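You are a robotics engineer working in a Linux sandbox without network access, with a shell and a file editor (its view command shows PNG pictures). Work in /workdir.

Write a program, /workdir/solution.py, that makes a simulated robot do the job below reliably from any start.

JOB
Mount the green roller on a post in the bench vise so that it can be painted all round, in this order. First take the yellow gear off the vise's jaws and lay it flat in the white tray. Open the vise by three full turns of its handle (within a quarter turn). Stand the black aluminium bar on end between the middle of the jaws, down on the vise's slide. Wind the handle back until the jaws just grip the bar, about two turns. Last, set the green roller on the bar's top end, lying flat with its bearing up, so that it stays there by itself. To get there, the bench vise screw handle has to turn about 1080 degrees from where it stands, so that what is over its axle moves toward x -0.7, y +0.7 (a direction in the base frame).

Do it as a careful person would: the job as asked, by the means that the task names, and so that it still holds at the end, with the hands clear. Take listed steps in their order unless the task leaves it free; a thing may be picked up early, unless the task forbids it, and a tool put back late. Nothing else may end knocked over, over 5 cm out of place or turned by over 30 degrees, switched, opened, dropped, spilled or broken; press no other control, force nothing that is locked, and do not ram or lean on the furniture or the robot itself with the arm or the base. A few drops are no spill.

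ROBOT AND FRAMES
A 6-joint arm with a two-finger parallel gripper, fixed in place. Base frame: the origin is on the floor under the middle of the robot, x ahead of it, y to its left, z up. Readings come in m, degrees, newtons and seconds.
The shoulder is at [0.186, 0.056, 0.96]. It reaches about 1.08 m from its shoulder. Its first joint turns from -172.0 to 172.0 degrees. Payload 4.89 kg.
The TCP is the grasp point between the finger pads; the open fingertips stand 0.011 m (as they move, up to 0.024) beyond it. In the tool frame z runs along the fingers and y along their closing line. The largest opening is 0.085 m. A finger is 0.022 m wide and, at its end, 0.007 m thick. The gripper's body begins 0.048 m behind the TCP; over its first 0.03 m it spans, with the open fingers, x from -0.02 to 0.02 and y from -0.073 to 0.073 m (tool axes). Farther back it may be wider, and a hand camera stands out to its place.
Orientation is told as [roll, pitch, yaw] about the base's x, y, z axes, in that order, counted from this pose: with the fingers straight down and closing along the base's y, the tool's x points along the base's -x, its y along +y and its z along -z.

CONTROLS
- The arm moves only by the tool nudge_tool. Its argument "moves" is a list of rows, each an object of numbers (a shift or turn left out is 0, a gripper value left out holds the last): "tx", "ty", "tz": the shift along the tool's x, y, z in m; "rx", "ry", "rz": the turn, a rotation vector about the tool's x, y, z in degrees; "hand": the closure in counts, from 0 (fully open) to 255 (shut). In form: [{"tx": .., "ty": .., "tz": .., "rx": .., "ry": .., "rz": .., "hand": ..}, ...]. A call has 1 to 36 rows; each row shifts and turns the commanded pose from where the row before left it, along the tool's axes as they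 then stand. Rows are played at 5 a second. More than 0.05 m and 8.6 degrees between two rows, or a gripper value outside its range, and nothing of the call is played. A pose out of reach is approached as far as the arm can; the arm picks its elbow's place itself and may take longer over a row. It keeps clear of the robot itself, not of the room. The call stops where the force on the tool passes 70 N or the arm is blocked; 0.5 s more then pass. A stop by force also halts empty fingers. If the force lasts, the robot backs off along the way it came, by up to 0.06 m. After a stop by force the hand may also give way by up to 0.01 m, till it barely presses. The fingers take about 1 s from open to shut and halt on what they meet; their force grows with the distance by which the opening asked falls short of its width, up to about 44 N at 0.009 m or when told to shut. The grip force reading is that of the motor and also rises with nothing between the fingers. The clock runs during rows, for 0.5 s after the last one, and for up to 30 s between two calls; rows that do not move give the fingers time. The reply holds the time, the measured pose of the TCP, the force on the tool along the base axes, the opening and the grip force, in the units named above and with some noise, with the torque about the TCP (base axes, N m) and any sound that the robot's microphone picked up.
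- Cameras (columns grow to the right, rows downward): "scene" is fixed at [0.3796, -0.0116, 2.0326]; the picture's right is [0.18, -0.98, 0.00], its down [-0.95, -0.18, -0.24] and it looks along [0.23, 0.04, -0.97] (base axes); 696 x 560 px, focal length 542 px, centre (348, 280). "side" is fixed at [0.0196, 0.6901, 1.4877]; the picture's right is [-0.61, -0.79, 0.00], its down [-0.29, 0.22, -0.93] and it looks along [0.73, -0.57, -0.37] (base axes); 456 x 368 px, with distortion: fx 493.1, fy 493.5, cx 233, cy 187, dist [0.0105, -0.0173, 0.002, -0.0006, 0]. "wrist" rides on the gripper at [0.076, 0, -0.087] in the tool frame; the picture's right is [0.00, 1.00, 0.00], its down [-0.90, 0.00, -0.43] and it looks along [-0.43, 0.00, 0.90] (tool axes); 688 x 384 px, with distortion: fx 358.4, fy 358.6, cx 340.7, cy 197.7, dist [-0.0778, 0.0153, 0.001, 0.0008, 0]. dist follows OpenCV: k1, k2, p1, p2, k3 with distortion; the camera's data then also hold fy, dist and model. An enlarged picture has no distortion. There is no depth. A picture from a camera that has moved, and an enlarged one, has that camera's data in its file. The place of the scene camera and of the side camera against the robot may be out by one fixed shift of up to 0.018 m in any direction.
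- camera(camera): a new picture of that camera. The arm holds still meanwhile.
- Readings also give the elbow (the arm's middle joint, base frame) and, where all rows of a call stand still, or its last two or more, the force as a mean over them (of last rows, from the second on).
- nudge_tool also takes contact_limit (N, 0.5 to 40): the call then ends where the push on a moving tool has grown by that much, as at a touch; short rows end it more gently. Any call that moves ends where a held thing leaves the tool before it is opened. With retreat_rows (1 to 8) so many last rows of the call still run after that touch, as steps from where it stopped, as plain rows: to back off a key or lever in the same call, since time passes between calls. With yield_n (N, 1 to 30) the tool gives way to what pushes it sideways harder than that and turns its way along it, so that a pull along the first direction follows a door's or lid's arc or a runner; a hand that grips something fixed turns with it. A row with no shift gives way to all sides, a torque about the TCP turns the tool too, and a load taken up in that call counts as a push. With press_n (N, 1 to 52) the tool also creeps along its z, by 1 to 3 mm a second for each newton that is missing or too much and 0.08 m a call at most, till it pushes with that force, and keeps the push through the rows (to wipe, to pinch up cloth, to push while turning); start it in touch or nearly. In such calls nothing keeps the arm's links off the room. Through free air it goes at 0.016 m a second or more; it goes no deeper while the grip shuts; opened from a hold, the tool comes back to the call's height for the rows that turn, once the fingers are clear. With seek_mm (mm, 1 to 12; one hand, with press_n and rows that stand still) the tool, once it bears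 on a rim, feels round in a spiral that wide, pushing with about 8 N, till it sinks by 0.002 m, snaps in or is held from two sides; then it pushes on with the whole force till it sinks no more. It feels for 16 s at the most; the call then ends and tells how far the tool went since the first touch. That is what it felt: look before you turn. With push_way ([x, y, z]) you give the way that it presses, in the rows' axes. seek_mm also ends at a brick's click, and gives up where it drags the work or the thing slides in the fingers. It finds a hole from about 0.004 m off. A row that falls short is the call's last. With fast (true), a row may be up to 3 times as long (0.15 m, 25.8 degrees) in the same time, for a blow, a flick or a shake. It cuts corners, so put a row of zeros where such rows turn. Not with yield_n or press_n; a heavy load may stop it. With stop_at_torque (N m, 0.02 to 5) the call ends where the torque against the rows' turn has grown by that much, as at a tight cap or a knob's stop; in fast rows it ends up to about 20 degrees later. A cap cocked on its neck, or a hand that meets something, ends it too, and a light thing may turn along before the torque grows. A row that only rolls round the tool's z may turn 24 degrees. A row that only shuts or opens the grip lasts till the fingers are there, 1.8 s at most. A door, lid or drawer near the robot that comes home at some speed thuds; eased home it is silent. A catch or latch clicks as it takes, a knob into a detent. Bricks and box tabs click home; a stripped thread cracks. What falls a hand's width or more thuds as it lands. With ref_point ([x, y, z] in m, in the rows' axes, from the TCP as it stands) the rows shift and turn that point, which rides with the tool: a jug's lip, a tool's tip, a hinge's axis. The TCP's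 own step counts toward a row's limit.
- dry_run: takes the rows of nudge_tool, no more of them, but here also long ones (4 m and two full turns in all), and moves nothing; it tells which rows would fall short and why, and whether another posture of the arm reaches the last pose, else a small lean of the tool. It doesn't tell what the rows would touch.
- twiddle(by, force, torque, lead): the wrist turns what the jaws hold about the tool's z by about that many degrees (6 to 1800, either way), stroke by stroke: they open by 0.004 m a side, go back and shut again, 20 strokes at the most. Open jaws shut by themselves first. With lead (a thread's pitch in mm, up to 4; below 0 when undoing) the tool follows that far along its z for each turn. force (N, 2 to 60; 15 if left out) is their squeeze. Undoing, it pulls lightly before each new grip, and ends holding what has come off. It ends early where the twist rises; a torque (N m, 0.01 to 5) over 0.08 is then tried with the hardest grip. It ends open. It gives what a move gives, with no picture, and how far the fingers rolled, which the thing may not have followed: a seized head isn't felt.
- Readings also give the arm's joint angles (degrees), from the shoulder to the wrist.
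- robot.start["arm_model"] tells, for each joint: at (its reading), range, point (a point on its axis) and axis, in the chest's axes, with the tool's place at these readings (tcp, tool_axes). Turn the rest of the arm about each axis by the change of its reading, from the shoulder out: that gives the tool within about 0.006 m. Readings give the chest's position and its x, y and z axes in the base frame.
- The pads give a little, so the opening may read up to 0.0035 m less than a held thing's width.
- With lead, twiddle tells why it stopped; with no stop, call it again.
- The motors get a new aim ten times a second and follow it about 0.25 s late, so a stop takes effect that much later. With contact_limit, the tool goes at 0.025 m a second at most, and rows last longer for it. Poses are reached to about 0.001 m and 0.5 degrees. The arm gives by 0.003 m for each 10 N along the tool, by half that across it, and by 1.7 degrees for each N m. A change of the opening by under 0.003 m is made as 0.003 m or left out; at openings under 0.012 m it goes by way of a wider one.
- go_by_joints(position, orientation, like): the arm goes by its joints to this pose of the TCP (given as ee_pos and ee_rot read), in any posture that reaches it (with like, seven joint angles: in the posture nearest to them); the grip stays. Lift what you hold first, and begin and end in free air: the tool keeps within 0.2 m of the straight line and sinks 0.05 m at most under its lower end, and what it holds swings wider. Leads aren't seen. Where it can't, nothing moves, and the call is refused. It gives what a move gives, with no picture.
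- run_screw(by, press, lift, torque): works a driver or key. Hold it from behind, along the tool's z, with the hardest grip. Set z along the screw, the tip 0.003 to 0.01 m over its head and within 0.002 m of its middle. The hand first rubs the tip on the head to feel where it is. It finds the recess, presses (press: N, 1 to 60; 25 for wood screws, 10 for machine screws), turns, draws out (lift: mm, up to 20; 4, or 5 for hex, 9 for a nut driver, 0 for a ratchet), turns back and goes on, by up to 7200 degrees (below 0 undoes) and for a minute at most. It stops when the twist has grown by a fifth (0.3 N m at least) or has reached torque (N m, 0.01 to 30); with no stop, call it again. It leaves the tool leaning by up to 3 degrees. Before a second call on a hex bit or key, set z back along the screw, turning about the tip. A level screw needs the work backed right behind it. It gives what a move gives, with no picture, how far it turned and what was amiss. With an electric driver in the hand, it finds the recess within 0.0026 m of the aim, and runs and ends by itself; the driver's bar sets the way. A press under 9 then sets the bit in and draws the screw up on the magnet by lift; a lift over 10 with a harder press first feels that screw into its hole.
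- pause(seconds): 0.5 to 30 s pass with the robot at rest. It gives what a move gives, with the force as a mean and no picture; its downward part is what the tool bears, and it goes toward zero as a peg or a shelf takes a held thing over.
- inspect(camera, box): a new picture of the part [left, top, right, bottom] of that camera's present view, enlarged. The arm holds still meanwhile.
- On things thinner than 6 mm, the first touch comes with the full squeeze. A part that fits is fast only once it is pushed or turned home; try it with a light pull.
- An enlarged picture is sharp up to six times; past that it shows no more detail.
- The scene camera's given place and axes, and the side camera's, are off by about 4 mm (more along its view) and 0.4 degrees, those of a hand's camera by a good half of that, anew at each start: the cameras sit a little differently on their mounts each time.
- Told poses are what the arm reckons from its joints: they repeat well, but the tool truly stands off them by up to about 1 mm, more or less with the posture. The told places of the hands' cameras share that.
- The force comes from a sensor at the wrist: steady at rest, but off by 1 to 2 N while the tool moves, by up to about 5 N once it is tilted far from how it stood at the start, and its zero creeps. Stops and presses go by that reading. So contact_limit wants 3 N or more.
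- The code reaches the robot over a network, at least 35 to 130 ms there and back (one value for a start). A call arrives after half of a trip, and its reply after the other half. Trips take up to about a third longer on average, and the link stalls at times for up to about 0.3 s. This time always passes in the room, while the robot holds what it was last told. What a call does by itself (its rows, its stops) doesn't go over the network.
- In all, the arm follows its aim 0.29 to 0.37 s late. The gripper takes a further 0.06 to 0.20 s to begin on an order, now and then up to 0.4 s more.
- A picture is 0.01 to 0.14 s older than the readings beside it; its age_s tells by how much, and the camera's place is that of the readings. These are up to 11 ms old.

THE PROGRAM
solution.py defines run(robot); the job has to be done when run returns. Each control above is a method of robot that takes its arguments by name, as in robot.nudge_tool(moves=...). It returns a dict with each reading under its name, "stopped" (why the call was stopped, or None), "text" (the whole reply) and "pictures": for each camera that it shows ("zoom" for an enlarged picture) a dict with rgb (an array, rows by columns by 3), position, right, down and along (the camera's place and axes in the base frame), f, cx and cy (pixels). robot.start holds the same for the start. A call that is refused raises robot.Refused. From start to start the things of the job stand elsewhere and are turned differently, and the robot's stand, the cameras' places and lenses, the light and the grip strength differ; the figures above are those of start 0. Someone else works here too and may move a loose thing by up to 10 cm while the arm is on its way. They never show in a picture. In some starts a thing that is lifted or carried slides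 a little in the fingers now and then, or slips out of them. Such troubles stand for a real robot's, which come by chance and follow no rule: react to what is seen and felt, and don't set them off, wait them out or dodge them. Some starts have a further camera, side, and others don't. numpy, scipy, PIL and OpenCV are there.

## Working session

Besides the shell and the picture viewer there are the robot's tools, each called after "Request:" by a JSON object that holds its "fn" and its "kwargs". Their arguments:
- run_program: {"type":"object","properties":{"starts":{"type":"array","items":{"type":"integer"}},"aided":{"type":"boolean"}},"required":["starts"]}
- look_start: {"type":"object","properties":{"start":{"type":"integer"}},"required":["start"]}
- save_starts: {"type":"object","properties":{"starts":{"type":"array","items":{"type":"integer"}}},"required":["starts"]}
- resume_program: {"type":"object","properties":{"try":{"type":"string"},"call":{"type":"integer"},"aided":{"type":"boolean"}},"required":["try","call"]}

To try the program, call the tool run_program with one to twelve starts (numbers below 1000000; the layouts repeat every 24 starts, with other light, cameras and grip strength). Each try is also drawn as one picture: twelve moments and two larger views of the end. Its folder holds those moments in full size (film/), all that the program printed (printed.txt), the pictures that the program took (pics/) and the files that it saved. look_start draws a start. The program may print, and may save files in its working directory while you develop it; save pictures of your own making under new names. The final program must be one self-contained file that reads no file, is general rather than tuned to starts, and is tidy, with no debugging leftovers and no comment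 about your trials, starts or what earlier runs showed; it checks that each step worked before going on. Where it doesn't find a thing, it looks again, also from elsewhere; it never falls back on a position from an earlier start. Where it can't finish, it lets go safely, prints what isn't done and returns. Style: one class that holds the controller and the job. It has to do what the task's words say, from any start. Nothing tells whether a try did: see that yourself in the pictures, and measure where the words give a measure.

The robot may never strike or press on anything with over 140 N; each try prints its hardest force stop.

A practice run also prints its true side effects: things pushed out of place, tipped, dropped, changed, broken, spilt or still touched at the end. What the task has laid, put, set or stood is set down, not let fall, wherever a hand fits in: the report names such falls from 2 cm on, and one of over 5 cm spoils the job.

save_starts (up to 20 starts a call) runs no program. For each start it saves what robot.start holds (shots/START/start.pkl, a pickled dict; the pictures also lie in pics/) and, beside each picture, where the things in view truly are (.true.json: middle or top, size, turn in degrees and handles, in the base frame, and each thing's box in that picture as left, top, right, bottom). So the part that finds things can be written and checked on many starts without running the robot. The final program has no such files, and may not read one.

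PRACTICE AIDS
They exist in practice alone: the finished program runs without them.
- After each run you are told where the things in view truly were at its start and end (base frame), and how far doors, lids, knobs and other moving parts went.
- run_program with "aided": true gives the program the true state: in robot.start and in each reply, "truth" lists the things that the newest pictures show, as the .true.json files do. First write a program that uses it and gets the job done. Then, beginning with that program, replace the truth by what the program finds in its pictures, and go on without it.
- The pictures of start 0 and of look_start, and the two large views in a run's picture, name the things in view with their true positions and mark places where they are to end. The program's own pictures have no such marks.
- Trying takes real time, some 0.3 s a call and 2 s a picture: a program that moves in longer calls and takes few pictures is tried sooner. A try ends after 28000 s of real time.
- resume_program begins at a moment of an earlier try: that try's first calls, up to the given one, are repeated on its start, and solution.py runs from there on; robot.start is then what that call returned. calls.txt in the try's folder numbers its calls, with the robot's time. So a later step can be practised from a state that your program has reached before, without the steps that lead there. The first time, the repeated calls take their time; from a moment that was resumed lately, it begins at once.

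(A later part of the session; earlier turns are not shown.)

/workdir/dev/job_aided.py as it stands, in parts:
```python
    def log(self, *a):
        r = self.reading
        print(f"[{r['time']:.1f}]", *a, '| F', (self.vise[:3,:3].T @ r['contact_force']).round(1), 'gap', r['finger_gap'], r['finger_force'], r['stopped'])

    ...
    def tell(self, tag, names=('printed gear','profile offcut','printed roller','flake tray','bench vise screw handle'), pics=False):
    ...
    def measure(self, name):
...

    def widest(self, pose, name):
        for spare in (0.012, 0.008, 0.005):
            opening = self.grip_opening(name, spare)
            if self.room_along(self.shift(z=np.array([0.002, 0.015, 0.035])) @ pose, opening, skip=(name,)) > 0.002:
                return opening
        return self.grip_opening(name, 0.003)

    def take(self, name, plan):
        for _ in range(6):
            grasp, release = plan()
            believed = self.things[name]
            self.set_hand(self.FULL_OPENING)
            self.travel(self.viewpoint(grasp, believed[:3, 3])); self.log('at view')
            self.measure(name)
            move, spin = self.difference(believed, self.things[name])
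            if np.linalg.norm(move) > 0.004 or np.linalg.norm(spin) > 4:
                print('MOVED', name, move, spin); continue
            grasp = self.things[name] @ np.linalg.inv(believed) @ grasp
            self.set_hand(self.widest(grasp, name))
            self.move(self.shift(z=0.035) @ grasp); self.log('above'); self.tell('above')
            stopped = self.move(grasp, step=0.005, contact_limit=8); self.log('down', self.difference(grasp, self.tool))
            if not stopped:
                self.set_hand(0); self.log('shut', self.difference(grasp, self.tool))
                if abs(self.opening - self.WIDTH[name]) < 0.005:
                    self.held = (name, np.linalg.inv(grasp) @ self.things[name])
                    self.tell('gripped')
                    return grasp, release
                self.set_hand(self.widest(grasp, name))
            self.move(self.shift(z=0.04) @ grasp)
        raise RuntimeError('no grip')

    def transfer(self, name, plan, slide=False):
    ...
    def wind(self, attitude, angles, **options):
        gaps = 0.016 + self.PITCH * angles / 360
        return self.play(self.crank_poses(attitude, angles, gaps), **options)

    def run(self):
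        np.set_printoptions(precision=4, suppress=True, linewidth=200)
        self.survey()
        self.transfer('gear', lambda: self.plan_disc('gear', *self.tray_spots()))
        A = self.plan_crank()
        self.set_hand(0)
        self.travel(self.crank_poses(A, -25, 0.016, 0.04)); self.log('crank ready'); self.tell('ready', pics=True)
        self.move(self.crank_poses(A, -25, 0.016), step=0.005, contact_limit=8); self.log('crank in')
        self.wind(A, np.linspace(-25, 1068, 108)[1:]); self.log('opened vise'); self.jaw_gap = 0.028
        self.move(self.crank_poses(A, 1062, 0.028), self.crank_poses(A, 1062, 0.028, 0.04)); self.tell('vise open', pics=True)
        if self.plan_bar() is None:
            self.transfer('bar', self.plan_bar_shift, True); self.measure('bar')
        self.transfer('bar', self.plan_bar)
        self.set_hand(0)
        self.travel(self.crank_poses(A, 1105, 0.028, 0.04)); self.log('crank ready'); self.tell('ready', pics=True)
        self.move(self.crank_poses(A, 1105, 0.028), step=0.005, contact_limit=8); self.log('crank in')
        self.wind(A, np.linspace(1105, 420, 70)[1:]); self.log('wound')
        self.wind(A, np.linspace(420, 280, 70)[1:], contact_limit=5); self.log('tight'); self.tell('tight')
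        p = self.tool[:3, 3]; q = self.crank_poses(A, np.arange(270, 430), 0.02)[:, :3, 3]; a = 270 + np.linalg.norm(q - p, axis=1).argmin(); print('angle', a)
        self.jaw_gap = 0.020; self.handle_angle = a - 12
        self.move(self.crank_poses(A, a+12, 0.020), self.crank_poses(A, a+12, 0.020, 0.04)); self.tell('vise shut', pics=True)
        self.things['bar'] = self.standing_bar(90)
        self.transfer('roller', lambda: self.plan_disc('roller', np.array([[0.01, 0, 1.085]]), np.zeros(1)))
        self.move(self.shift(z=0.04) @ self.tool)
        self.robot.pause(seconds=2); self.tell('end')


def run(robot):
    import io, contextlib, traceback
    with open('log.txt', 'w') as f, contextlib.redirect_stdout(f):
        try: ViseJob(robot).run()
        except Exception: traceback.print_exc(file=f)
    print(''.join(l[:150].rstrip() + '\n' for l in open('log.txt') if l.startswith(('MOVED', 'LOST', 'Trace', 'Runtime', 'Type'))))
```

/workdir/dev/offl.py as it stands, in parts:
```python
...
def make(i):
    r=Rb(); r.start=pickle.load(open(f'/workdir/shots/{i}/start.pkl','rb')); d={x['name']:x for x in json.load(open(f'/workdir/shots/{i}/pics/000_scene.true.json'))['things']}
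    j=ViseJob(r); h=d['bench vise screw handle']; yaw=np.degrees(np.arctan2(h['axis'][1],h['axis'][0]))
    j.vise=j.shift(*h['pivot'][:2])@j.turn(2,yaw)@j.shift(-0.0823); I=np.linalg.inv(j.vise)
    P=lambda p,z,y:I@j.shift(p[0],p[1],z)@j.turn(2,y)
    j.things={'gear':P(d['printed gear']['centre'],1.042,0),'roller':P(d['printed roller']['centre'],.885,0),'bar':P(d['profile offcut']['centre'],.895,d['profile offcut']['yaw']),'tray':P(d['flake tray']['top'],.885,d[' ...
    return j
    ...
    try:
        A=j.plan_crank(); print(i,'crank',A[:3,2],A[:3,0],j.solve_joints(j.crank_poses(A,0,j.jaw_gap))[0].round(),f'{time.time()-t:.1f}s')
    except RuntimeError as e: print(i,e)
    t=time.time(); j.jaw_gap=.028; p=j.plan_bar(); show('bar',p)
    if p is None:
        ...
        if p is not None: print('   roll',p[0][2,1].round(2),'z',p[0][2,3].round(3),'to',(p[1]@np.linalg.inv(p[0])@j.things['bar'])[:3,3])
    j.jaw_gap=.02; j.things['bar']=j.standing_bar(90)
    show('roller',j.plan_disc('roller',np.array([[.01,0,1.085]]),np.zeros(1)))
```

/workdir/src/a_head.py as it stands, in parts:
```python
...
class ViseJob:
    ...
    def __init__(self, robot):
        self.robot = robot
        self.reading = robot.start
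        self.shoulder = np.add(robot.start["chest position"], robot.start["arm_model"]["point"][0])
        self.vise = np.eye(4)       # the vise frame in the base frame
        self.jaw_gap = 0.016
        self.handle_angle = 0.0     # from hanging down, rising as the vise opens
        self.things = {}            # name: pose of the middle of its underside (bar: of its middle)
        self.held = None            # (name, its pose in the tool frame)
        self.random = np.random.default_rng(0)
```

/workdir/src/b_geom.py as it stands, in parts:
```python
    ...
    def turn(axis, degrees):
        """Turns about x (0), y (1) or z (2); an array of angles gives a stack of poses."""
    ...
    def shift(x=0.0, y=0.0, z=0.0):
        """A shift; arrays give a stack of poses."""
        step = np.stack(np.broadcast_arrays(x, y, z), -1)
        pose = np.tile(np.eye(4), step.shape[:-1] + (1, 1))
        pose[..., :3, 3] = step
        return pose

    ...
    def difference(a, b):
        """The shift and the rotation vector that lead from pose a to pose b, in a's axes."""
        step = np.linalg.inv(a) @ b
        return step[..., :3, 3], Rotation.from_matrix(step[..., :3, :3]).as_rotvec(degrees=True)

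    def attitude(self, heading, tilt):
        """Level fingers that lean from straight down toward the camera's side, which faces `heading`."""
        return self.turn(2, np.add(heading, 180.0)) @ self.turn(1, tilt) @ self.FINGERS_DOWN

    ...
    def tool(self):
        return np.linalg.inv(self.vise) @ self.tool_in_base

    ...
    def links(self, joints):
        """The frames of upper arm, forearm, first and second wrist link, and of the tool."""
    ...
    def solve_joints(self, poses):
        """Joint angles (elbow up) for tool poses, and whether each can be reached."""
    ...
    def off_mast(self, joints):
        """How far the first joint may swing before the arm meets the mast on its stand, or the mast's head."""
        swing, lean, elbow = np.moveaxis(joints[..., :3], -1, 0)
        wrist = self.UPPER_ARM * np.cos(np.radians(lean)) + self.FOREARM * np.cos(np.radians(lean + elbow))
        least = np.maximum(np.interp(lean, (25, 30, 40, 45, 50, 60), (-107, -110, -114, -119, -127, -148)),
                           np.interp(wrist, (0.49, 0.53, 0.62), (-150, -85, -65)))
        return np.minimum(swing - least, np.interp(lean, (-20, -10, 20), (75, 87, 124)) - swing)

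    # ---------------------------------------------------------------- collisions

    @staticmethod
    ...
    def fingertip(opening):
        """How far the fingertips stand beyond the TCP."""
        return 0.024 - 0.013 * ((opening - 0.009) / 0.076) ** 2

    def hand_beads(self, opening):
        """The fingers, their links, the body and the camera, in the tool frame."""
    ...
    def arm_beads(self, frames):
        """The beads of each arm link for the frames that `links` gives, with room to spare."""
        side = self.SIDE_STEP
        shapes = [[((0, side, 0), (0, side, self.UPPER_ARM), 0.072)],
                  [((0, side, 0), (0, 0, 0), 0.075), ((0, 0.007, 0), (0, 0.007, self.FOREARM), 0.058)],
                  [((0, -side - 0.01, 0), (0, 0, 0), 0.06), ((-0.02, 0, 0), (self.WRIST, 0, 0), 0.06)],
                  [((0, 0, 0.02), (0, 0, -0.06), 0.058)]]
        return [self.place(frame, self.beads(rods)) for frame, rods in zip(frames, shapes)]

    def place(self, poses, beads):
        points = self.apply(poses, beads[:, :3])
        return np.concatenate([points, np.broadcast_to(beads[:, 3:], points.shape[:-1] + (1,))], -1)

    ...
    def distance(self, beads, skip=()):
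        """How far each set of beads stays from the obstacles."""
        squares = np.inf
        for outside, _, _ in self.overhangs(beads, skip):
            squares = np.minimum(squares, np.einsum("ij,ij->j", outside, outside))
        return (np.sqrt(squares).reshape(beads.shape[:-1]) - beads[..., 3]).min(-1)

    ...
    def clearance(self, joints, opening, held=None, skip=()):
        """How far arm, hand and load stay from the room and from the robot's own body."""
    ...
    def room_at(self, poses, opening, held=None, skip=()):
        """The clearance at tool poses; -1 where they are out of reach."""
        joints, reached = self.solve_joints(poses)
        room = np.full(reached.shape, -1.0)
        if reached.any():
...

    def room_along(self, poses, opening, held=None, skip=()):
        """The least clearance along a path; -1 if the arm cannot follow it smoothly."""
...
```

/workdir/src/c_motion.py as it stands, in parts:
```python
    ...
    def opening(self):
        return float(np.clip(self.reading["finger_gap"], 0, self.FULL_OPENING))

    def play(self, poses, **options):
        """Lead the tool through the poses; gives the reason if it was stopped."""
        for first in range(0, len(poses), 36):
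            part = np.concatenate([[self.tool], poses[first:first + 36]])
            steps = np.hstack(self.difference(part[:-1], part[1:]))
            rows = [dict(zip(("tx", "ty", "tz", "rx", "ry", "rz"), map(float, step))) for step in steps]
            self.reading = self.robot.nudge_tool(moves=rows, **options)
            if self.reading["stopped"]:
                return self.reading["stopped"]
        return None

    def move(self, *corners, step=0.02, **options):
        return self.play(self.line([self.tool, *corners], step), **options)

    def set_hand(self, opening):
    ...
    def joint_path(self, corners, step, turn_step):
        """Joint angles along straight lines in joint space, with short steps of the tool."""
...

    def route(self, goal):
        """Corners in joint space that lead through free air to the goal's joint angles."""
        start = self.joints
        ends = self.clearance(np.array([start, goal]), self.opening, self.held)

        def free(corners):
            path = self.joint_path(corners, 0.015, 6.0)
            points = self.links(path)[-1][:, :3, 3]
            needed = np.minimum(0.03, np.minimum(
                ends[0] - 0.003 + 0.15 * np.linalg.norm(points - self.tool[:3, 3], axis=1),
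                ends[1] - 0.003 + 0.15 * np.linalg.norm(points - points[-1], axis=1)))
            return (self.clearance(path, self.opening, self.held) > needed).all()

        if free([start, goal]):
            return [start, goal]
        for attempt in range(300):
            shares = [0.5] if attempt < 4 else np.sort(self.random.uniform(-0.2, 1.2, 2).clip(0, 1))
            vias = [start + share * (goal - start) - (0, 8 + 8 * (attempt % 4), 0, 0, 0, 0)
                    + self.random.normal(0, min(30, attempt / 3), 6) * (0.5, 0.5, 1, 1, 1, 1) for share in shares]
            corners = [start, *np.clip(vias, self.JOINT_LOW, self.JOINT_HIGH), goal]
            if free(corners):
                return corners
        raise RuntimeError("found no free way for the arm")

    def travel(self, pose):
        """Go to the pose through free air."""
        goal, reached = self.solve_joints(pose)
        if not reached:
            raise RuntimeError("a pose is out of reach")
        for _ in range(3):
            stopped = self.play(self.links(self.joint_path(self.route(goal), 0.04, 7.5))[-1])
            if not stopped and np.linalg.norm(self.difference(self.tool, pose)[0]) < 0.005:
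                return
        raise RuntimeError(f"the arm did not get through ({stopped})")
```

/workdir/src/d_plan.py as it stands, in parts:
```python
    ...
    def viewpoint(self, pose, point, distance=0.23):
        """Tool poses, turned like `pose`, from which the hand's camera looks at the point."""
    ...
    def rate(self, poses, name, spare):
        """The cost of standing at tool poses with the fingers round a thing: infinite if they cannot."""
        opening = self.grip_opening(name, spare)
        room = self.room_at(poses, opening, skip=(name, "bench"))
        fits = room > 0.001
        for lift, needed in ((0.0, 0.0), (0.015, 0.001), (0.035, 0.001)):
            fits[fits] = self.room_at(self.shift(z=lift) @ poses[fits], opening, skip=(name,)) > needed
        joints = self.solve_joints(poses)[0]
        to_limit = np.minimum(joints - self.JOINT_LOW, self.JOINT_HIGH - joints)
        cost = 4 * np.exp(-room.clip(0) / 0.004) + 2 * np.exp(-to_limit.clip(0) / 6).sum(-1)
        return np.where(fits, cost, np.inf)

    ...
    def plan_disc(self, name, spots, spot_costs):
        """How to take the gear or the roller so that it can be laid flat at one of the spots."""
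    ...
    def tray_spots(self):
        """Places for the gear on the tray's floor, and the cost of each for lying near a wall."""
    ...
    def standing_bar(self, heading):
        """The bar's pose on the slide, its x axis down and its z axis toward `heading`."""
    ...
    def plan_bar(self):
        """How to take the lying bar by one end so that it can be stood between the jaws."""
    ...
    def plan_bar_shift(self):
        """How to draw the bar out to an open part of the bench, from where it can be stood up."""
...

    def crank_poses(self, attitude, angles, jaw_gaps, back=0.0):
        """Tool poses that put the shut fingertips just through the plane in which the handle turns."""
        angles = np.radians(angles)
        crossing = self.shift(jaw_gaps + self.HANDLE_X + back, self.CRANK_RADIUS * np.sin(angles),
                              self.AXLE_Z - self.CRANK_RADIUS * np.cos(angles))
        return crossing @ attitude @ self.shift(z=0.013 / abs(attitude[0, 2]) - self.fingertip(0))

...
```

```bash
cd /workdir; cat > dev/cr.py <<'E'
import sys; a=sys.argv[1:]; sys.argv=sys.argv[:1]; sys.path.insert(0,'/workdir/dev')
from offl import *
j=make(int(a[0])); j.things={}
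ang=np.arange(0,360,30)
for t in (52,64,76,88,100,112):
  for h in range(-48,33,8):
    A=j.attitude(180+h,t)@j.turn(2,float(a[1]))
    P=j.crank_poses(A,ang,0.022); q,ok=j.solve_joints(P); c=j.clearance(q,0,skip=('handle',))
    s=''
    for k in range(len(ang)):
        lim=[i for i in range(6) if not j.JOINT_LOW[i]<q[k,i]<j.JOINT_HIGH[i]]
        s+=' '+('%3s'%('q'+str(lim[0]+1)) if lim else '  M' if j.off_mast(q[k])<0 else '%3d'%(c[k]*1000))
    print(t,'%4d'%h,s)
E
python3 dev/cr.py 17 0; cat runs/010_start17/printed.txt | head -60
```

```text
52  -48   -8  -1 -12  -1  17  23   M   M   M   M   M  17
52  -40   -4   2 -12   0  27  21   M   M   M   M   M  17
52  -32    0   3  -4   6  33  21   M   M   M   M   M   M
52  -24    3  10   4  15  38  21   M   M   M   M   M   M
52  -16    6  15  12  23  38  21   M   M   M   M   M   M
52   -8    7  18  20  31  37  20  21   M   M   M   M  19
52    0    8  20  27  37  36  20  22   M   M   M   M  20
52    8    7  19  33  44  36  19  21  20   M   M  20  18
52   16    6  19  35  q3  q3  q3  21  21  38  23  12  15
52   24    3  18  q3  q3  q3  q3  20  21  38  15   4  10
52   32    0  q3  q3  q3  q3  q3  q3  21  33   6  -4   3
64  -48   12   6 -12  -8  20  23   M   M   M   M   M  19
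64  -40   16  14  -7  -2  27  22   M   M   M   M   M   M
64  -32   19  17   2   7  31   M   M   M   M   M   M   M
64  -24   19  21  11  16  35  23   M   M   M   M   M   M
64  -16   20  21  19  26  38  23   M   M   M   M   M   M
64   -8   20  22  26  34  38  22   M   M   M   M   M   M
64    0   21  22  33  42  37  22  24   M   M   M   M  22
64    8   20  22  36  q3  q3  22  24  22   M   M  26  22
64   16   20  21  q3  q3  q3  q3  23  23  38  26  19  21
64   24   19  q3  q3  q3  q3  q3  q3  23  35  16  11  21
64   32   q3  q3  q3  q3  q3  q3  q3  22  31   7   2  17
76  -48   19  13  -8 -12  18  23   M   M   M   M  30  19
76  -40   20  22   0  -2  20  23   M   M   M   M   M  20
76  -32   20  22   7   9  24  24   M   M   M   M   M  20
76  -24   21  22  16  19  29   M   M   M   M   M   M   M
76  -16   22  22  23  29  35  24   M   M   M   M   M   M
76   -8   22  22  31  38  38  24   M   M   M   M   M  21
76    0   23  21  37  46  38  24  24   M   M   M  37  21
76    8   22  21  q3  q3  q3  q3  24  24  38  38  31  22
76   16   22  q3  q3  q3  q3  q3  q3  24  35  29  23  22
76   24   q3  q3  q3  q3  q3  q3  q3  25  29  19  16  22
76   32   q3  q3  q3  q3  q3  q3  q3  q3  24   9   7  22
88  -48   q6  q6  q6  q6  q6  q6  q6  q6  q6  q6  q6  q6
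88  -40   q6  q6  q6  q6  q6  q6  q6  q5  q5  q5  q5  q5
88  -32   q5  q5  q5  q5  q5  q5  q5  q5  q5  q5  q5  q5
88  -24   q5  q5  q5  q5  q5  q5  q5  q5  q5  q5  q5  q5
88  -16   q5  q5  q5  q5  q5  q5  q5  q5  q5  q5  q5  q5
88   -8   24  20  35  40  37  24  23  24   M   M  38  19
88    0   24  20  q3  q3  q3  q3  24  24  38  48  38  20
88    8   24  q3  q3  q3  q3  q3  23  24  37  40  35  20
88   16   q3  q3  q3  q3  q3  q3  q3  25  30  31  28  21
88   24   q3  q3  q3  q3  q3  q3  q3  q3  23  22  21  22
88   32   q3  q3  q3  q3  q3  q3  q3  q3  17  12  14  q3
100  -48  -13  -2  10 -12  -3  22  21  17  q4  q4  q4  q4
100  -40   q4   5  17  -1   1  22  21  19  q4  q4  q4  q4
100  -32   q4  q4  q5  10  q5  q5  q4  q4  q4  q5  q5  q4
100  -24   q5  q4  q3  q3  q3  q4  q4  q5  q5  q5  q5  q5
100  -16   q5  q5  q3  q3  q3  q3  q5  22  37  49  37  18
100   -8   23  q3  q3  q3  q3  q3  23  23  37  49  37  19
100    0   23  q3  q3  q3  q3  q3  23  23  37  47  37  19
100    8   q3  q3  q3  q3  q3  q3  q3  23  32  39  37  19
100   16   q3  q3  q3  q3  q3  q3  q3  q3  25  30  34  20
100   24   q3  q3  q3  q3  q3  q3  q3  q3  18  21  27  q3
100   32   q3  q3  q3  q3  q3  q3  q3  q3  q3  10  q3  q3
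112  -48   q4  q4   0  -8 -12  10  q4  q4  q4  q4  q4  q4
112  -40   q4  q4  15  -4  -5  q4  q4  q4  q4  q4  q4  q4
112  -32   q4  q4  q4   7   4  q4  q4  q4  34  46  34  16
112  -24   20  q4  q3  q3  q3  q4  q4  21  36  47  36  17
112  -16   20  q3  q3  q3  q3  q3  22  21  37  48  36  18
112   -8   21  q3  q3  q3  q3  q3  23  21  37  48  37  18
112    0   q3  q3  q3  q3  q3  q3  q3  21  35  43  37  18
112    8   q3  q3  q3  q3  q3  q3  q3  22  28  35  37  19
112   16   q3  q3  q3  q3  q3  q3  q3  q3  21  27  38  q3
112   24   q3  q3  q3  q3  q3  q3  q3  q3  12  17  33  q3
112   32   q3  q3  q3  q3  q3  q3  q3  q3  q3  q3  q3  q3
-20 75 q1 -70.0 the arm would meet the robot's body 0.009
-20 90 q1 -88.0 the arm would meet the robot's body 0.011
-20 105 q1 -108.0 the arm would meet the robot's body 0.009
-20 120 q1 -108.0 the arm would meet the robot's body 0.008
-20 140 q1 -110.0 the arm would meet the robot's body 0.004
-10 65 q1 -80.0 the arm would meet the robot's body 0.008
-10 80 q1 -96.0 the arm would meet the robot's body 0.01
-10 95 q1 -110.0 the arm would meet the robot's body 0.006
-10 110 q1 -110.0 the arm would meet the robot's body 0.01
-10 130 q1 -108.0 the arm would meet the robot's body 0.013
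0 55 q1 -94.0 the arm would meet the robot's body 0.011
0 70 q1 -102.0 the arm would meet the robot's body 0.006
0 85 q1 -116.0 the arm would meet the robot's body 0.012
0 100 q1 -116.0 the arm would meet the robot's body 0.011
0 120 q1 -116.0 the arm would meet the robot's body 0.009
0 140 q1 -108.0 the arm would meet the robot's body 0.014
10 45 q1 -100.0 the arm would meet the robot's body 0.003
10 60 q1 -114.0 the arm would meet the robot's body 0.013
10 75 q1 -116.0 the arm would meet the robot's body 0.018
10 90 q1 -116.0 the arm would meet the robot's body 0.016
10 110 q1 -116.0 the arm would meet the robot's body 0.014
10 130 q1 -116.0 the arm would meet the robot's body 0.01
20 35 q1 -110.0 the arm would meet the robot's body 0.015
20 50 q1 -110.0 the arm would meet the robot's body 0.016
20 65 q1 -110.0 the arm would meet the robot's body 0.017
20 80 q1 -110.0 the arm would meet the robot's body 0.017
20 100 q1 -110.0 the arm would meet the robot's body 0.016
20 120 q1 -110.0 the arm would meet the robot's body 0.009
30 25 q1 -112.0 the arm would meet the robot's body 0.007
30 40 q1 -112.0 the arm would meet the robot's body 0.005
30 55 q1 -112.0 the arm would meet the robot's body 0.006
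30 70 q1 -112.0 the arm would meet the robot's body 0.005
30 90 q1 -112.0 the arm would meet the robot's body 0.004
30 110 q1 -112.0 the arm would meet the robot's body 0.009
40 30 q1 -116.0 the arm would meet the robot's body 0.007
40 45 q1 -116.0 the arm would meet the robot's body 0.006
40 60 q1 -116.0 the arm would meet the robot's body 0.006
40 80 q1 -116.0 the arm would meet the robot's body 0.004
40 100 q1 -118.0 the arm would meet the robot's body 0.018
50 20 q1 -130.0 the arm would meet the robot's body 0.005
50 35 q1 -130.0 the arm would meet the robot's body 0.005
50 50 q1 -130.0 the arm would meet the robot's body 0.007
Traceback (most recent call last):
  File "solution.py", line 413, in run
    qs, w, t = sweep((q2, q3, tot, 90, 0), -70, -130)
               ~~~~~^^^^^^^^^^^^^^^^^^^^^^^^^^^^^^^^^
  File "solution.py", line 407, in sweep
    r = dry(qs); w = r['would fall short']
                     ~^^^^^^^^^^^^^^^^^^^^
KeyError: 'would fall short'
```

```bash
cd /workdir; python3 - <<'E'
import re
s=open('src/d_plan.py').read()
i=s.index('    def crank_poses')
s=s[:i]+'''    def crank_poses(self, style, angles, back=0.0):
        """Tool poses that put the shut fingertips just through the plane in which the handle turns.

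        The style is (heading, sway, tilt, roll); the sway keeps the wrist on a narrower round than the fingers.
        """
        heading, sway, tilt, roll = style
        across, down = np.sin(np.radians(angles)), np.cos(np.radians(angles))
        attitude = self.attitude(180 + heading - sway * across, tilt) @ self.turn(2, roll)
        crossing = self.shift(self.gap_at(angles) + self.HANDLE_X + back, self.CRANK_RADIUS * across,
                              self.AXLE_Z - self.CRANK_RADIUS * down)
        return crossing @ attitude @ self.shift(z=0.013 / np.abs(attitude[..., 0, 2]) - self.fingertip(0))

    def plan_crank(self):
        """The style, near to square on and far from the arm's limits, in which the fingers go round the axle."""
        styles = np.array(list(itertools.product(range(-48, 49, 8), (0, 10, 20), range(52, 109, 8), (0, 90, -90, 180))))
        angles, backs = np.r_[0:361:15, 720:1081:15], np.repeat((0.0, 0.04), 25)
        rings = self.crank_poses(styles.T[..., None], angles, backs)
        joints, reached = self.solve_joints(rings)
        cost = (np.hypot(styles[:, 0], styles[:, 2] - 76) / 20 + styles[:, 1] / 20 + np.abs(styles[:, 3]) / 300
                + self.strain(joints).max(1))
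        for index in np.argsort(np.where(reached.all(1), cost, np.inf))[:reached.all(1).sum()]:
            if self.room_along(rings[index], 0.0, skip=("handle",)) > 0.008:
                return styles[index]
        raise RuntimeError("the hand cannot go round the handle's axle")
'''
s=s.replace('''        joints = self.solve_joints(poses)[0]
        to_limit = np.minimum(joints - self.JOINT_LOW, self.JOINT_HIGH - joints)
        cost = 4 * np.exp(-room.clip(0) / 0.004) + 2 * np.exp(-to_limit.clip(0) / 6).sum(-1)
''','''        cost = 4 * np.exp(-room.clip(0) / 0.004) + self.strain(self.solve_joints(poses)[0])
''')
open('src/d_plan.py','w').write(s)
s=open('src/b_geom.py').read()
s=s.replace('''    # ---------------------------------------------------------------- collisions
''','''    def strain(self, joints):
        """A cost that rises as joints near their limits."""
        spare = np.concatenate([joints - self.JOINT_LOW, self.JOINT_HIGH - joints, self.off_mast(joints)[..., None]], -1)
        return 2 * np.exp(-spare.clip(0) / 6).sum(-1)

    # ---------------------------------------------------------------- collisions

    def gap_at(self, handle_angle):
        return self.first_gap + self.PITCH * handle_angle / 360

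    @property
    def jaw_gap(self):
        return self.gap_at(self.handle_angle)
''')
open('src/b_geom.py','w').write(s)
s=open('src/a_head.py').read()
s=s.replace("        self.jaw_gap = 0.016\n","        self.first_gap = 0.016      # between the jaws, before the handle is turned\n")
open('src/a_head.py','w').write(s)
s=open('dev/offl.py').read()
s=s.replace("print(i,'crank',A[:3,2],A[:3,0],j.solve_joints(j.crank_poses(A,0,j.jaw_gap))[0].round(),","Q=j.solve_joints(j.crank_poses(A,np.arange(0,360,10)))[0]; print(i,'crank',A,Q.min(0).round(),Q.max(0).round(),'mast',j.off_mast(Q).min().round(),")
s=s.replace("j.jaw_gap=.028","j.handle_angle=1080").replace("j.jaw_gap=.02;","j.handle_angle=330;")
open('dev/offl.py','w').write(s)
E
python3 dev/offl.py > /tmp/offl.txt; grep -E "crank|None|cannot" /tmp/offl.txt
```

```text
0 crank [ 8  0 76  0] [-65.   2.  99.  58.  25.  25.] [-58.  29. 129.  86.  31.  32.] mast 42.0 0.2s
1 crank [ 24   0 100   0] [-108.   44.   19.  -12.   39.  -13.] [-104.   77.   81.   25.   43.  -11.] mast 10.0 0.2s
1 bar None 0.1s
2 crank [ 0  0 76  0] [-45.  27.  59.  35.  37.  13.] [-35.  49.  94.  59.  47.  19.] mast 63.0 0.2s
3 crank [ 0  0 68  0] [-20.  -3. 104.  81.  26.  46.] [-13.  26. 133. 112.  29.  58.] mast 87.0 0.2s
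4 crank [-32   0  76 -90] [-97.  40.  39.  53.  17. -56.] [-87.  62.  74.  74.  24. -36.] mast 18.0 0.5s
5 crank [ 40   0 100 -90] [-100.   38.   44.    3.   48.  -99.] [-97.  65.  91.  32.  51. -98.] mast 13.0 0.3s
6 crank [ 0  0 76  0] [-85.  25.  62.  39.  33.  16.] [-75.  48.  97.  62.  42.  22.] mast 23.0 0.2s
7 crank [ 0  0 76  0] [-25.   9.  91.  60.  22.  27.] [-18.  34. 121.  86.  29.  37.] mast 82.0 0.1s
8 crank [ 0  0 68  0] [-20.  -3. 104.  81.  26.  46.] [-13.  26. 133. 112.  29.  58.] mast 87.0 0.2s
8 bar None 0.1s
9 crank [ 0  0 76  0] [-86.  34.  40.  30.  34.  16.] [-77.  58.  84.  55.  42.  21.] mast 26.0 0.2s
9 bar None 0.1s
10 crank [ 0  0 76  0] [17. 32. 43. 41. 25. 25.] [24. 58. 87. 65. 31. 32.] mast 100.0 0.2s
10 bar None 0.1s
11 crank [ 0  0 68  0] [-78.  32.  37.  44.  34.  30.] [-71.  58.  83.  69.  39.  37.] mast 33.0 0.2s
12 crank [ 32  10 108 -90] [-110.   42.   59.    0.   45. -109.] [-109.   63.   89.   27.   63. -100.] mast 7.0 0.4s
12 bar None 0.1s
13 crank [ 8  0 76  0] [-65.   2.  99.  58.  25.  25.] [-58.  29. 129.  86.  31.  32.] mast 42.0 0.1s
14 crank [ 0  0 76  0] [-71.   4.  97.  60.  23.  26.] [-63.  31. 126.  88.  30.  37.] mast 36.0 0.2s
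14 bar None 0.9s
15 crank [ 0  0 76  0] [-25.   9.  91.  60.  22.  27.] [-18.  34. 121.  86.  29.  37.] mast 82.0 0.2s
16 crank [ 32   0 108  90] [-106.   45.   28.  -13.   47.   72.] [-102.   75.   84.   21.   51.   74.] mast 14.0 0.2s
17 crank [ 8 10 68  0] [-112.   44.   35.   39.   28.   24.] [-110.   60.   63.   64.   45.   49.] mast 6.0 0.2s
18 crank [ 40   0 100 -90] [-100.   38.   44.    3.   48.  -99.] [-97.  65.  91.  32.  51. -98.] mast 13.0 0.3s
19 gear None 0.5s
19 crank [ 0 10 68  0] [-108.   44.   42.   52.   23.   35.] [-106.   60.   64.   91.   35.   74.] mast 10.0 0.1s
19 bar None 0.1s
19 bar None 18.7s
20 crank [ 24   0 108   0] [-100.   33.   69.   -0.   35.  -27.] [-97.  58. 107.  28.  38. -25.] mast 12.0 0.3s
21 crank [ 32   0 108  90] [-106.   45.   28.  -13.   47.   72.] [-102.   75.   84.   21.   51.   75.] mast 13.0 0.2s
22 crank [ 24   0 108   0] [-100.   33.   69.   -0.   35.  -27.] [-97.  58. 107.  29.  38. -24.] mast 12.0 0.3s
23 crank [ 40   0 100 -90] [-100.   38.   44.    3.   48.  -99.] [-97.  65.  91.  32.  51. -98.] mast 13.0 0.2s
```

```bash
cd /workdir; cat dev/fake.py; cat dev/show.py; python3 - <<'E'
from PIL import Image
import numpy as np
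R='runs/008_start0/pics/'
ids=['005','008','010','014','022','026','054','062','066','073','095','102']
ims=[np.array(Image.open(R+i+'_wrist.png').convert('RGB').resize((516,288))) for i in ids]
Image.fromarray(np.vstack([np.hstack(ims[i:i+3]) for i in range(0,12,3)])).save('v/a.png')
E
```

```text
import pickle,json,sys
exec(open('solution.py').read())
class Rb:
    def __init__(s,i):
        s.start=pickle.load(open(f'shots/{i}/start.pkl','rb')); s.start['truth']=json.load(open(f'shots/{i}/pics/000_scene.true.json'))['things']
        s.p=np.array(s.start['ee_pos']); s.R=rpy2R(s.start['ee_rot']); s.q=np.array(s.start['joint angles'])[[0,1,3,4,5,6]]
    def st(s):
        d=dict(s.start); d['ee_pos']=s.p; d['ee_rot']=Rot.from_matrix(s.R@R0).as_euler('xyz',degrees=True); d['joint angles']=np.insert(s.q,2,0); return d
    def nudge_tool(s,moves,**k):
        for m in moves:
            s.p=s.p+s.R@[m['tx'],m['ty'],m['tz']]; s.R=s.R@Rot.from_rotvec([m['rx'],m['ry'],m['rz']],degrees=True).as_matrix()
            q=min(ik(s.p,s.R),key=lambda q:abs(q-s.q).sum())
            if abs(q-s.q).max()>20 or (q<LIM[:,0]).any() or (q>LIM[:,1]).any(): print('JUMP',s.q.round(),q.round())
            s.q=q
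        return s.st()
    def camera(s,**k): return s.st()
    inspect=pause=camera
run(Rb(int(sys.argv[1])))
import sys,re
# compact view of printed.txt: keep only the named thing in TRUTH lines
keep=sys.argv[2].split(',') if len(sys.argv)>2 else []
for l in open(sys.argv[1]+'/log.txt'):
    l=l.rstrip()
    if 'TRUTH' in l:
        if not keep: continue
        tag=re.match(r'\s*TRUTH ([a-z ]+?) (gear|offcut|roller|tray|handle) \[',l)
        parts=[p for p in l[tag.start(2):].split(' | ') if p.split()[0] in keep] if tag else []
        print('     T',tag.group(1) if tag else '',' | '.join(parts))
    else: print(l[:200].replace('the force on the tool changed by as much as was asked; the commanded pose now lies on the','FORCE'))
```

View /workdir/v/a.png

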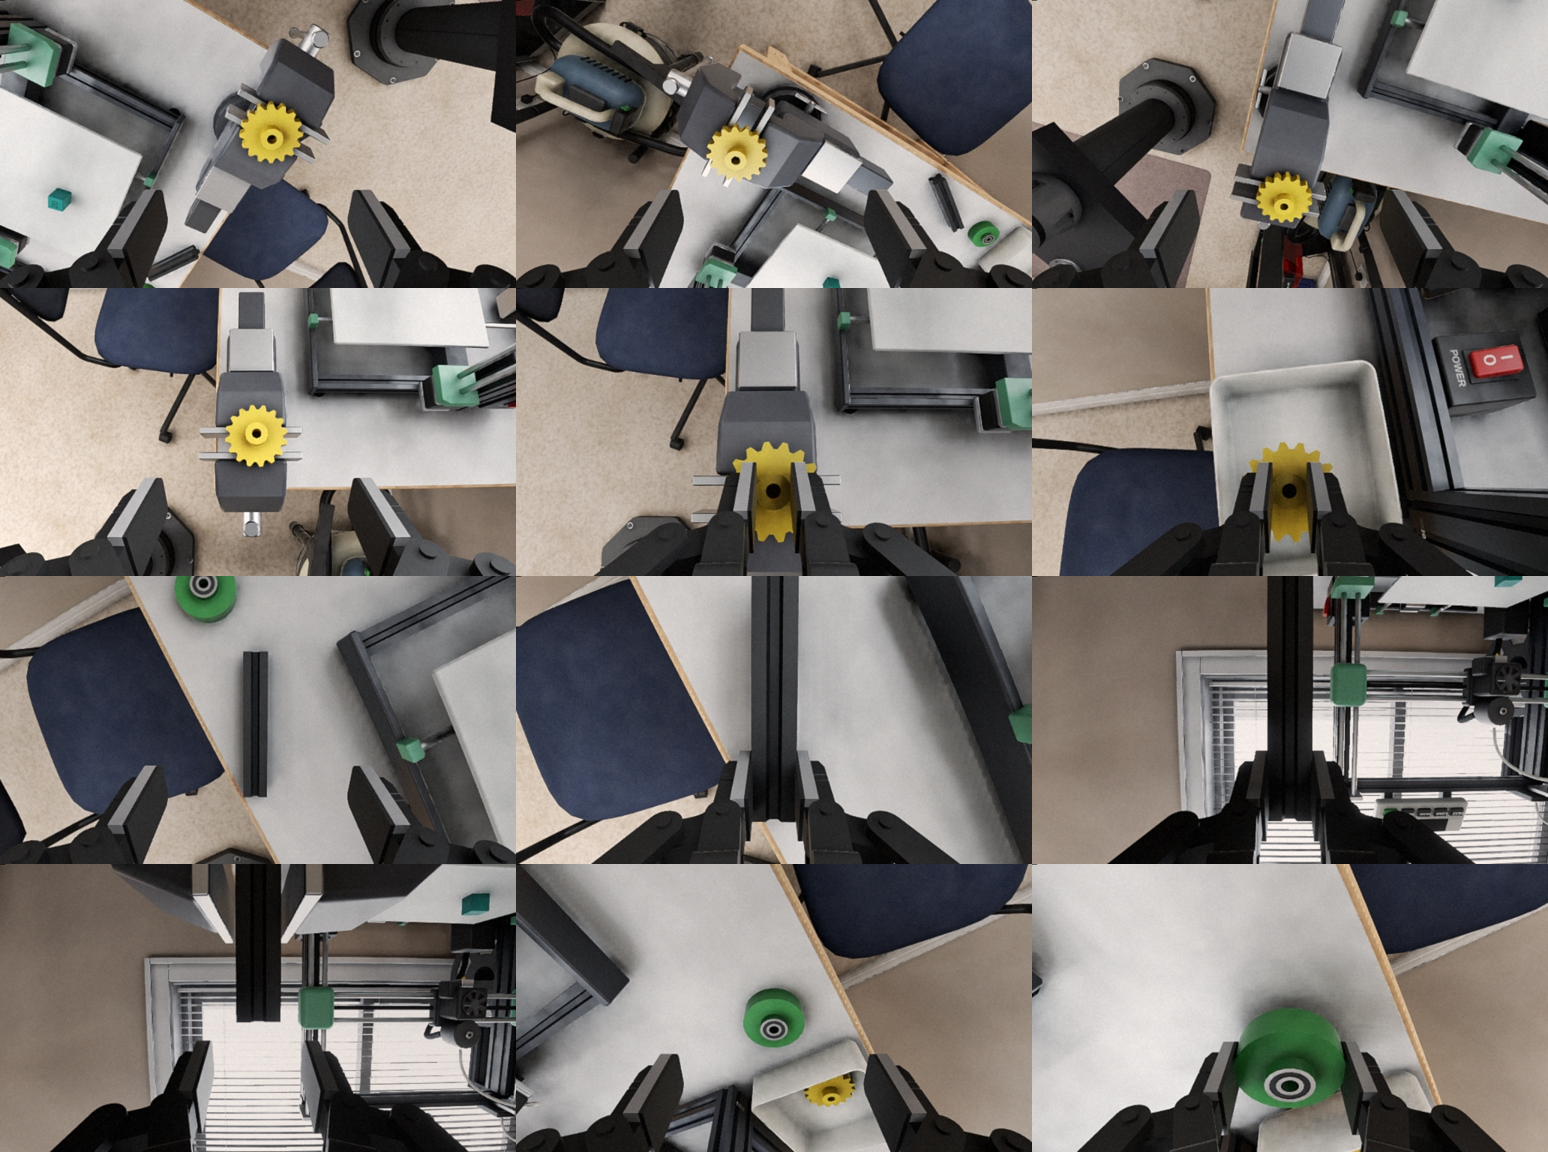

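```bash
cd /workdir; python3 - <<'E'
s=open('src/c_motion.py').read()
i=s.index('    def route'); k=s.index('    def travel')
s=s[:i]+'''    def route(self, goal):
        """Corners in joint space that lead through free air to the goal, found by growing ways from both ends."""
        ends = np.array([self.joints, goal])
        tips = self.links(ends)[-1][:, :3, 3]
        spare = self.clearance(ends, self.opening, self.held) - 0.003
        least_swing = min(2.0, self.off_mast(ends).min() - 1)

        def free(a, b):
            path = self.joint_path([a, b], 0.015, 6.0)
            away = np.linalg.norm(self.links(path)[-1][:, None, :3, 3] - tips, axis=-1)
            needed = np.minimum(0.03, (spare + 0.15 * away).min(1))
            return (self.off_mast(path).min() > least_swing
                    and (self.clearance(path, self.opening, self.held) > needed).all())

        def shorten(corners):
            reach = next(k for k in range(len(corners) - 1, 0, -1) if k == 1 or free(corners[0], corners[k]))
            return [corners[0]] + (shorten(corners[reach:]) if reach < len(corners) - 1 else [corners[-1]])

        if free(*ends):
            return list(ends)
        trees = [[ends[0]]], [[ends[1]]]
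        for attempt in range(2000):
            own, other = trees[attempt % 2], trees[1 - attempt % 2]
            via = own[self.random.integers(len(own))][-1]
            via = via + self.random.uniform(0, 0.6) * (other[0][0] - via) - (0, self.random.uniform(0, 20), 0, 0, 0, 0)
            via = via + self.random.normal(0, self.random.uniform(0, min(40, attempt)), 6) * (0.5, 0.5, 1, 1, 1, 1)
            via = np.clip(via, self.JOINT_LOW, self.JOINT_HIGH)
            ways = [min(tree, key=lambda way: np.abs(way[-1] - via).sum()) for tree in trees]
            joined = [free(way[-1], via) for way in ways]
            if all(joined):
                return shorten(ways[0] + [via] + ways[1][::-1])
            for tree, way in itertools.compress(zip(trees, ways), joined):
                tree.append(way + [via])
        raise RuntimeError("found no free way for the arm")

'''+s[k:]
s=s.replace('''            if self.reading["stopped"]:
                return self.reading["stopped"]
        return None''','''            if self.reading["stopped"]:
                return self.reading["stopped"]
            move, spin = self.difference(self.tool, part[-1])
            if np.linalg.norm(move) > 0.006 or np.linalg.norm(spin) > 2.5:
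                return "the arm fell short"
        return None''')
s=s.replace('''            if not stopped and np.linalg.norm(self.difference(self.tool, pose)[0]) < 0.005:
''','''            if not stopped:
''')
open('src/c_motion.py','w').write(s)
E
cat > dev/rt.py <<'E'
import sys; a=sys.argv[1:]; sys.argv=sys.argv[:1]; sys.path.insert(0,'/workdir/dev')
from offl import *
def put(j,T,op):
    q=j.solve_joints(T)[0]; B=j.vise@T
    j.reading=dict(j.reading); j.reading['ee_pos']=B[:3,3]; j.reading['ee_rot']=Rotation.from_matrix((B@j.FINGERS_DOWN)[:3,:3]).as_euler('xyz',degrees=True); j.reading['joint angles']=np.insert(q,2,0); j.reading['finger_gap']=op
def go(j,T,op,tag):
    j.reading=dict(j.reading,finger_gap=op); t=time.time()
    try: c=j.route(j.solve_joints(T)[0]); s=f'{tag}:{len(c)}/{len(j.joint_path(c,.04,7.5))}'
    except RuntimeError: s=tag+':FAIL'
    put(j,T,op); return s+(f'({time.time()-t:.0f}s)' if time.time()-t>1 else '')
for i in map(int,a) if a else range(24):
    j=make(i); o=[]; up=j.shift(z=.04)
    p=j.plan_disc('gear',*j.tray_spots())
    if p is None: print(i,'none'); continue
    o.append(go(j,j.viewpoint(p[0],j.things['gear'][:3,3]),.085,'gear')); put(j,up@p[1],.04); j.things['gear']=j.things['tray']@j.shift(z=.004)
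    A=j.plan_crank(); o.append(go(j,j.crank_poses(A,-25,.04),0,'crank')); j.handle_angle=1080; put(j,j.crank_poses(A,1062,.04),0)
    p=j.plan_bar()
    if p is None:
        p=j.plan_bar_shift(); o.append(go(j,j.viewpoint(p[0],j.things['bar'][:3,3]),.085,'shift')); put(j,up@p[1],.04); j.things['bar']=p[1]@np.linalg.inv(p[0])@j.things['bar']; p=j.plan_bar()
    o.append(go(j,j.viewpoint(p[0],j.things['bar'][:3,3]),.085,'bar')); put(j,up@p[1],.04); j.things['bar']=j.standing_bar(90)
    o.append(go(j,j.crank_poses(A,1105,.04),0,'crank')); j.handle_angle=325; put(j,j.crank_poses(A,347,.04),0); j.things['bar']=j.standing_bar(90)
    p=j.plan_disc('roller',np.array([[.01,0,1.085]]),np.zeros(1)); o.append(go(j,j.viewpoint(p[0],j.things['roller'][:3,3]),.085,'roller'))
    print(i,*o,flush=True)
E
time python3 dev/rt.py
```

```text
0 gear:2/20 crank:4/47 bar:4/27 crank:4/32 roller:4/31
1 gear:2/14 crank:5/45(1s) shift:4/38 bar:2/25 crank:5/30 roller:5/39
2 gear:2/17 crank:4/54 bar:6/28 crank:4/33 roller:3/40
3 gear:2/10 crank:5/51 bar:4/29 crank:4/26 roller:5/50
4 gear:2/29 crank:FAIL(22s) bar:FAIL(21s) crank:FAIL(20s) roller:FAIL(20s)
5 gear:2/18 crank:5/50(1s) bar:5/51 crank:5/27 roller:4/47
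6 gear:2/19 crank:5/61 bar:4/27 crank:3/33 roller:4/30
7 gear:2/14 crank:4/38 bar:4/37 crank:3/37 roller:4/31
8 gear:2/13 crank:4/44 shift:4/24 bar:2/25 crank:4/25 roller:4/34
9 gear:2/13 crank:5/57 shift:3/32 bar:3/27 crank:3/30 roller:4/41
10 gear:2/16 crank:4/53 shift:3/42 bar:2/3 crank:4/24 roller:4/28
11 gear:2/24 crank:4/46 bar:4/25 crank:4/21 roller:4/30
12 gear:2/9 crank:7/57(1s) shift:5/45 bar:2/2 crank:4/32 roller:5/44
13 gear:2/11 crank:5/52 bar:4/34 crank:4/29 roller:4/40
14 gear:2/18 crank:5/64 shift:4/24 bar:2/25 crank:3/28 roller:4/28
15 gear:2/11 crank:4/45 bar:4/35 crank:4/32 roller:4/36
16 gear:2/13 crank:5/68(1s) bar:5/59 crank:5/36 roller:5/38
17 gear:2/14 crank:5/33 bar:5/34 crank:3/30 roller:4/43
18 gear:2/18 crank:5/50(1s) bar:5/30 crank:6/35 roller:5/40
19 none
20 gear:2/18 crank:5/76(2s) bar:4/45 crank:5/35 roller:4/48
21 gear:2/20 crank:5/49 bar:6/39 crank:4/39 roller:4/35
22 gear:2/18 crank:5/71(1s) bar:5/43 crank:4/44 roller:5/52
23 gear:2/15 crank:5/62(1s) bar:5/39 crank:4/34 roller:4/37<sys>:0: UserWarning: Gimbal lock detected. Setting third angle to zero since it is not possible to uniquely determine all angles.

real	3m1.744s
user	2m59.764s
sys	0m1.129s
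```

```bash
cd /workdir; cat > dev/t.py <<'E'
import sys; sys.argv=sys.argv[:1]; sys.path.insert(0,'/workdir/dev')
from offl import *
j=make(4); j.things={}
A=j.plan_crank(); T=j.crank_poses(A,-25,.04); q,ok=j.solve_joints(T); print(q,ok,j.clearance(q,0),j.off_mast(q))
F=j.links(q)
for k,b in enumerate(j.arm_beads(F)): print(k,j.distance(b), b[0],b[-1])
print(j.distance(j.place(F[-1],j.hand_beads(0))))
for d in range(0,30,3):
    qq=q-(0,d,0,0,0,0); print(d,j.clearance(qq,0),j.off_mast(qq),j.links(qq)[-1][:3,3])
E
python3 dev/t.py
```

```text
[-95.585  54.955  61.749  64.74   23.118 -54.266] True 0.024523031592369085 41.821002481899356
0 0.024523031592369085 [-0.255 -0.649  0.96   0.072] [ 0.014 -0.428  1.204  0.072]
1 0.32219001483917237 [ 0.014 -0.428  1.204  0.075] [ 0.365 -0.304  1.028  0.058]
2 0.20304465532302857 [ 0.376 -0.317  1.028  0.06 ] [ 0.332 -0.167  0.949  0.06 ]
3 0.15796328914165497 [ 0.349 -0.177  0.954  0.058] [ 0.283 -0.136  0.934  0.058]
0.026560874298214913
0 0.024523031592369085 41.821002481899356 [ 0.133 -0.042  0.89 ]
3 0.024523031592369085 35.521002481899345 [ 0.135 -0.04   0.926]
6 0.01636313797533512 29.743305972707333 [ 0.136 -0.04   0.962]
9 0.016388505339622498 24.943305972707336 [ 0.135 -0.041  0.998]
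12 0.024523031592369085 21.370070161676907 [ 0.133 -0.042  1.034]
15 0.024523031592369085 18.396834350646472 [ 0.129 -0.046  1.07 ]
18 0.024523031592369085 17.19683435064647 [ 0.124 -0.05   1.105]
21 0.024523031592369085 15.996834350646466 [ 0.117 -0.055  1.14 ]
24 0.024523031592369085 14.796834350646463 [ 0.109 -0.062  1.175]
27 0.024523031592369085 13.18791295432328 [ 0.1   -0.07   1.209]
```

```bash
cd /workdir; python3 - <<'E'
s=open('src/b_geom.py').read()
s=s.replace("shapes = [[((0, side, 0), (0, side, self.UPPER_ARM), 0.072)],","shapes = [[((0, side, 0.1), (0, side, self.UPPER_ARM), 0.072)],")
open('src/b_geom.py','w').write(s)
s=open('src/c_motion.py').read()
s=s.replace("        least_swing = min(2.0, self.off_mast(ends).min() - 1)\n","        least_swing = min(2.0, self.off_mast(ends).min() - 1)\n        margin = 0.03\n")
s=s.replace("needed = np.minimum(0.03, (spare","needed = np.minimum(margin, (spare")
s=s.replace("        for attempt in range(2000):\n","        for attempt in range(2000):\n            margin = np.interp(attempt, (200, 800), (0.03, 0.01))\n")
open('src/c_motion.py','w').write(s)
s=open('dev/job_aided.py').read()
s=s.replace('''        gaps = 0.016 + self.PITCH * angles / 360
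        return self.play(self.crank_poses(attitude, angles, gaps), **options)''','''        return self.play(self.crank_poses(attitude, angles), **options)''')
i=s.index("        A = self.plan_crank()"); k=s.index("        self.things['bar'] = self.standing_bar(90)")
s=s[:i]+'''        A = self.plan_crank(); print('crank', A)
        self.set_hand(0)
        self.travel(self.crank_poses(A, -25, 0.04)); self.log('crank ready'); self.tell('ready')
        self.move(self.crank_poses(A, -25), step=0.005, contact_limit=8); self.log('crank in')
        print('WIND', self.wind(A, np.linspace(-25, 1068, 108)[1:])); self.log('opened vise'); self.handle_angle = 1080
        self.move(self.crank_poses(A, 1062), self.crank_poses(A, 1062, 0.04)); self.tell('vise open', pics=True)
        if self.plan_bar() is None:
            self.transfer('bar', self.plan_bar_shift, True); self.measure('bar')
        self.transfer('bar', self.plan_bar)
        self.look_at_vise('standing')
        self.set_hand(0)
        self.travel(self.crank_poses(A, 1105, 0.04)); self.log('crank ready'); self.tell('ready')
        self.move(self.crank_poses(A, 1105), step=0.005, contact_limit=8); self.log('crank in')
        print('WIND', self.wind(A, np.linspace(1105, 420, 70)[1:])); self.log('wound')
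        self.wind(A, np.linspace(420, 280, 70)[1:], contact_limit=5); self.log('tight'); self.tell('tight')
        p = self.tool[:3, 3]; q = self.crank_poses(A, np.arange(270, 430))[:, :3, 3]; a = 270 + np.linalg.norm(q - p, axis=1).argmin(); print('ANGLE', a)
        self.handle_angle = a - 12
        self.move(self.crank_poses(A, a+12), self.crank_poses(A, a+12, 0.04)); self.tell('vise shut', pics=True)
'''+s[k:]
s=s.replace("    def widest(",'''    def look_at_vise(self, tag):
        heading, tilt = np.array(list(itertools.product((90, 270, 60, 120, 240, 300), (-20, 0, 12, 24, 36, 50, 65, 80)))).T
        views = self.viewpoint(self.attitude(heading, tilt), np.array([0.01, 0, 1.05]), 0.25)
        cost = np.where(self.room_at(views, self.FULL_OPENING) > 0.03, np.abs(self.solve_joints(views)[0] - self.joints).sum(1), np.inf)
        self.set_hand(self.FULL_OPENING); self.travel(views[cost.argmin()]); self.tell(tag, pics=True)

    def widest(''')
s=s.replace("self.tell('gripped')","self.tell('gripped', pics=name=='bar')")
s=s.replace("        self.robot.pause(seconds=2); self.tell('end')","        self.look_at_vise('end')")
s=s.replace("('MOVED', 'LOST', 'Trace', 'Runtime', 'Type')","('MOVED', 'LOST', 'Trace', 'Runtime', 'Type', 'WIND', 'ANGLE')")
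open('dev/job_aided.py','w').write(s)
E
python3 dev/rt.py 4; cat src/a_head.py src/b_geom.py src/c_motion.py src/d_plan.py dev/job_aided.py > solution.py
```

```text
4 gear:2/29 crank:5/49 bar:5/63 crank:4/19 roller:4/46
```

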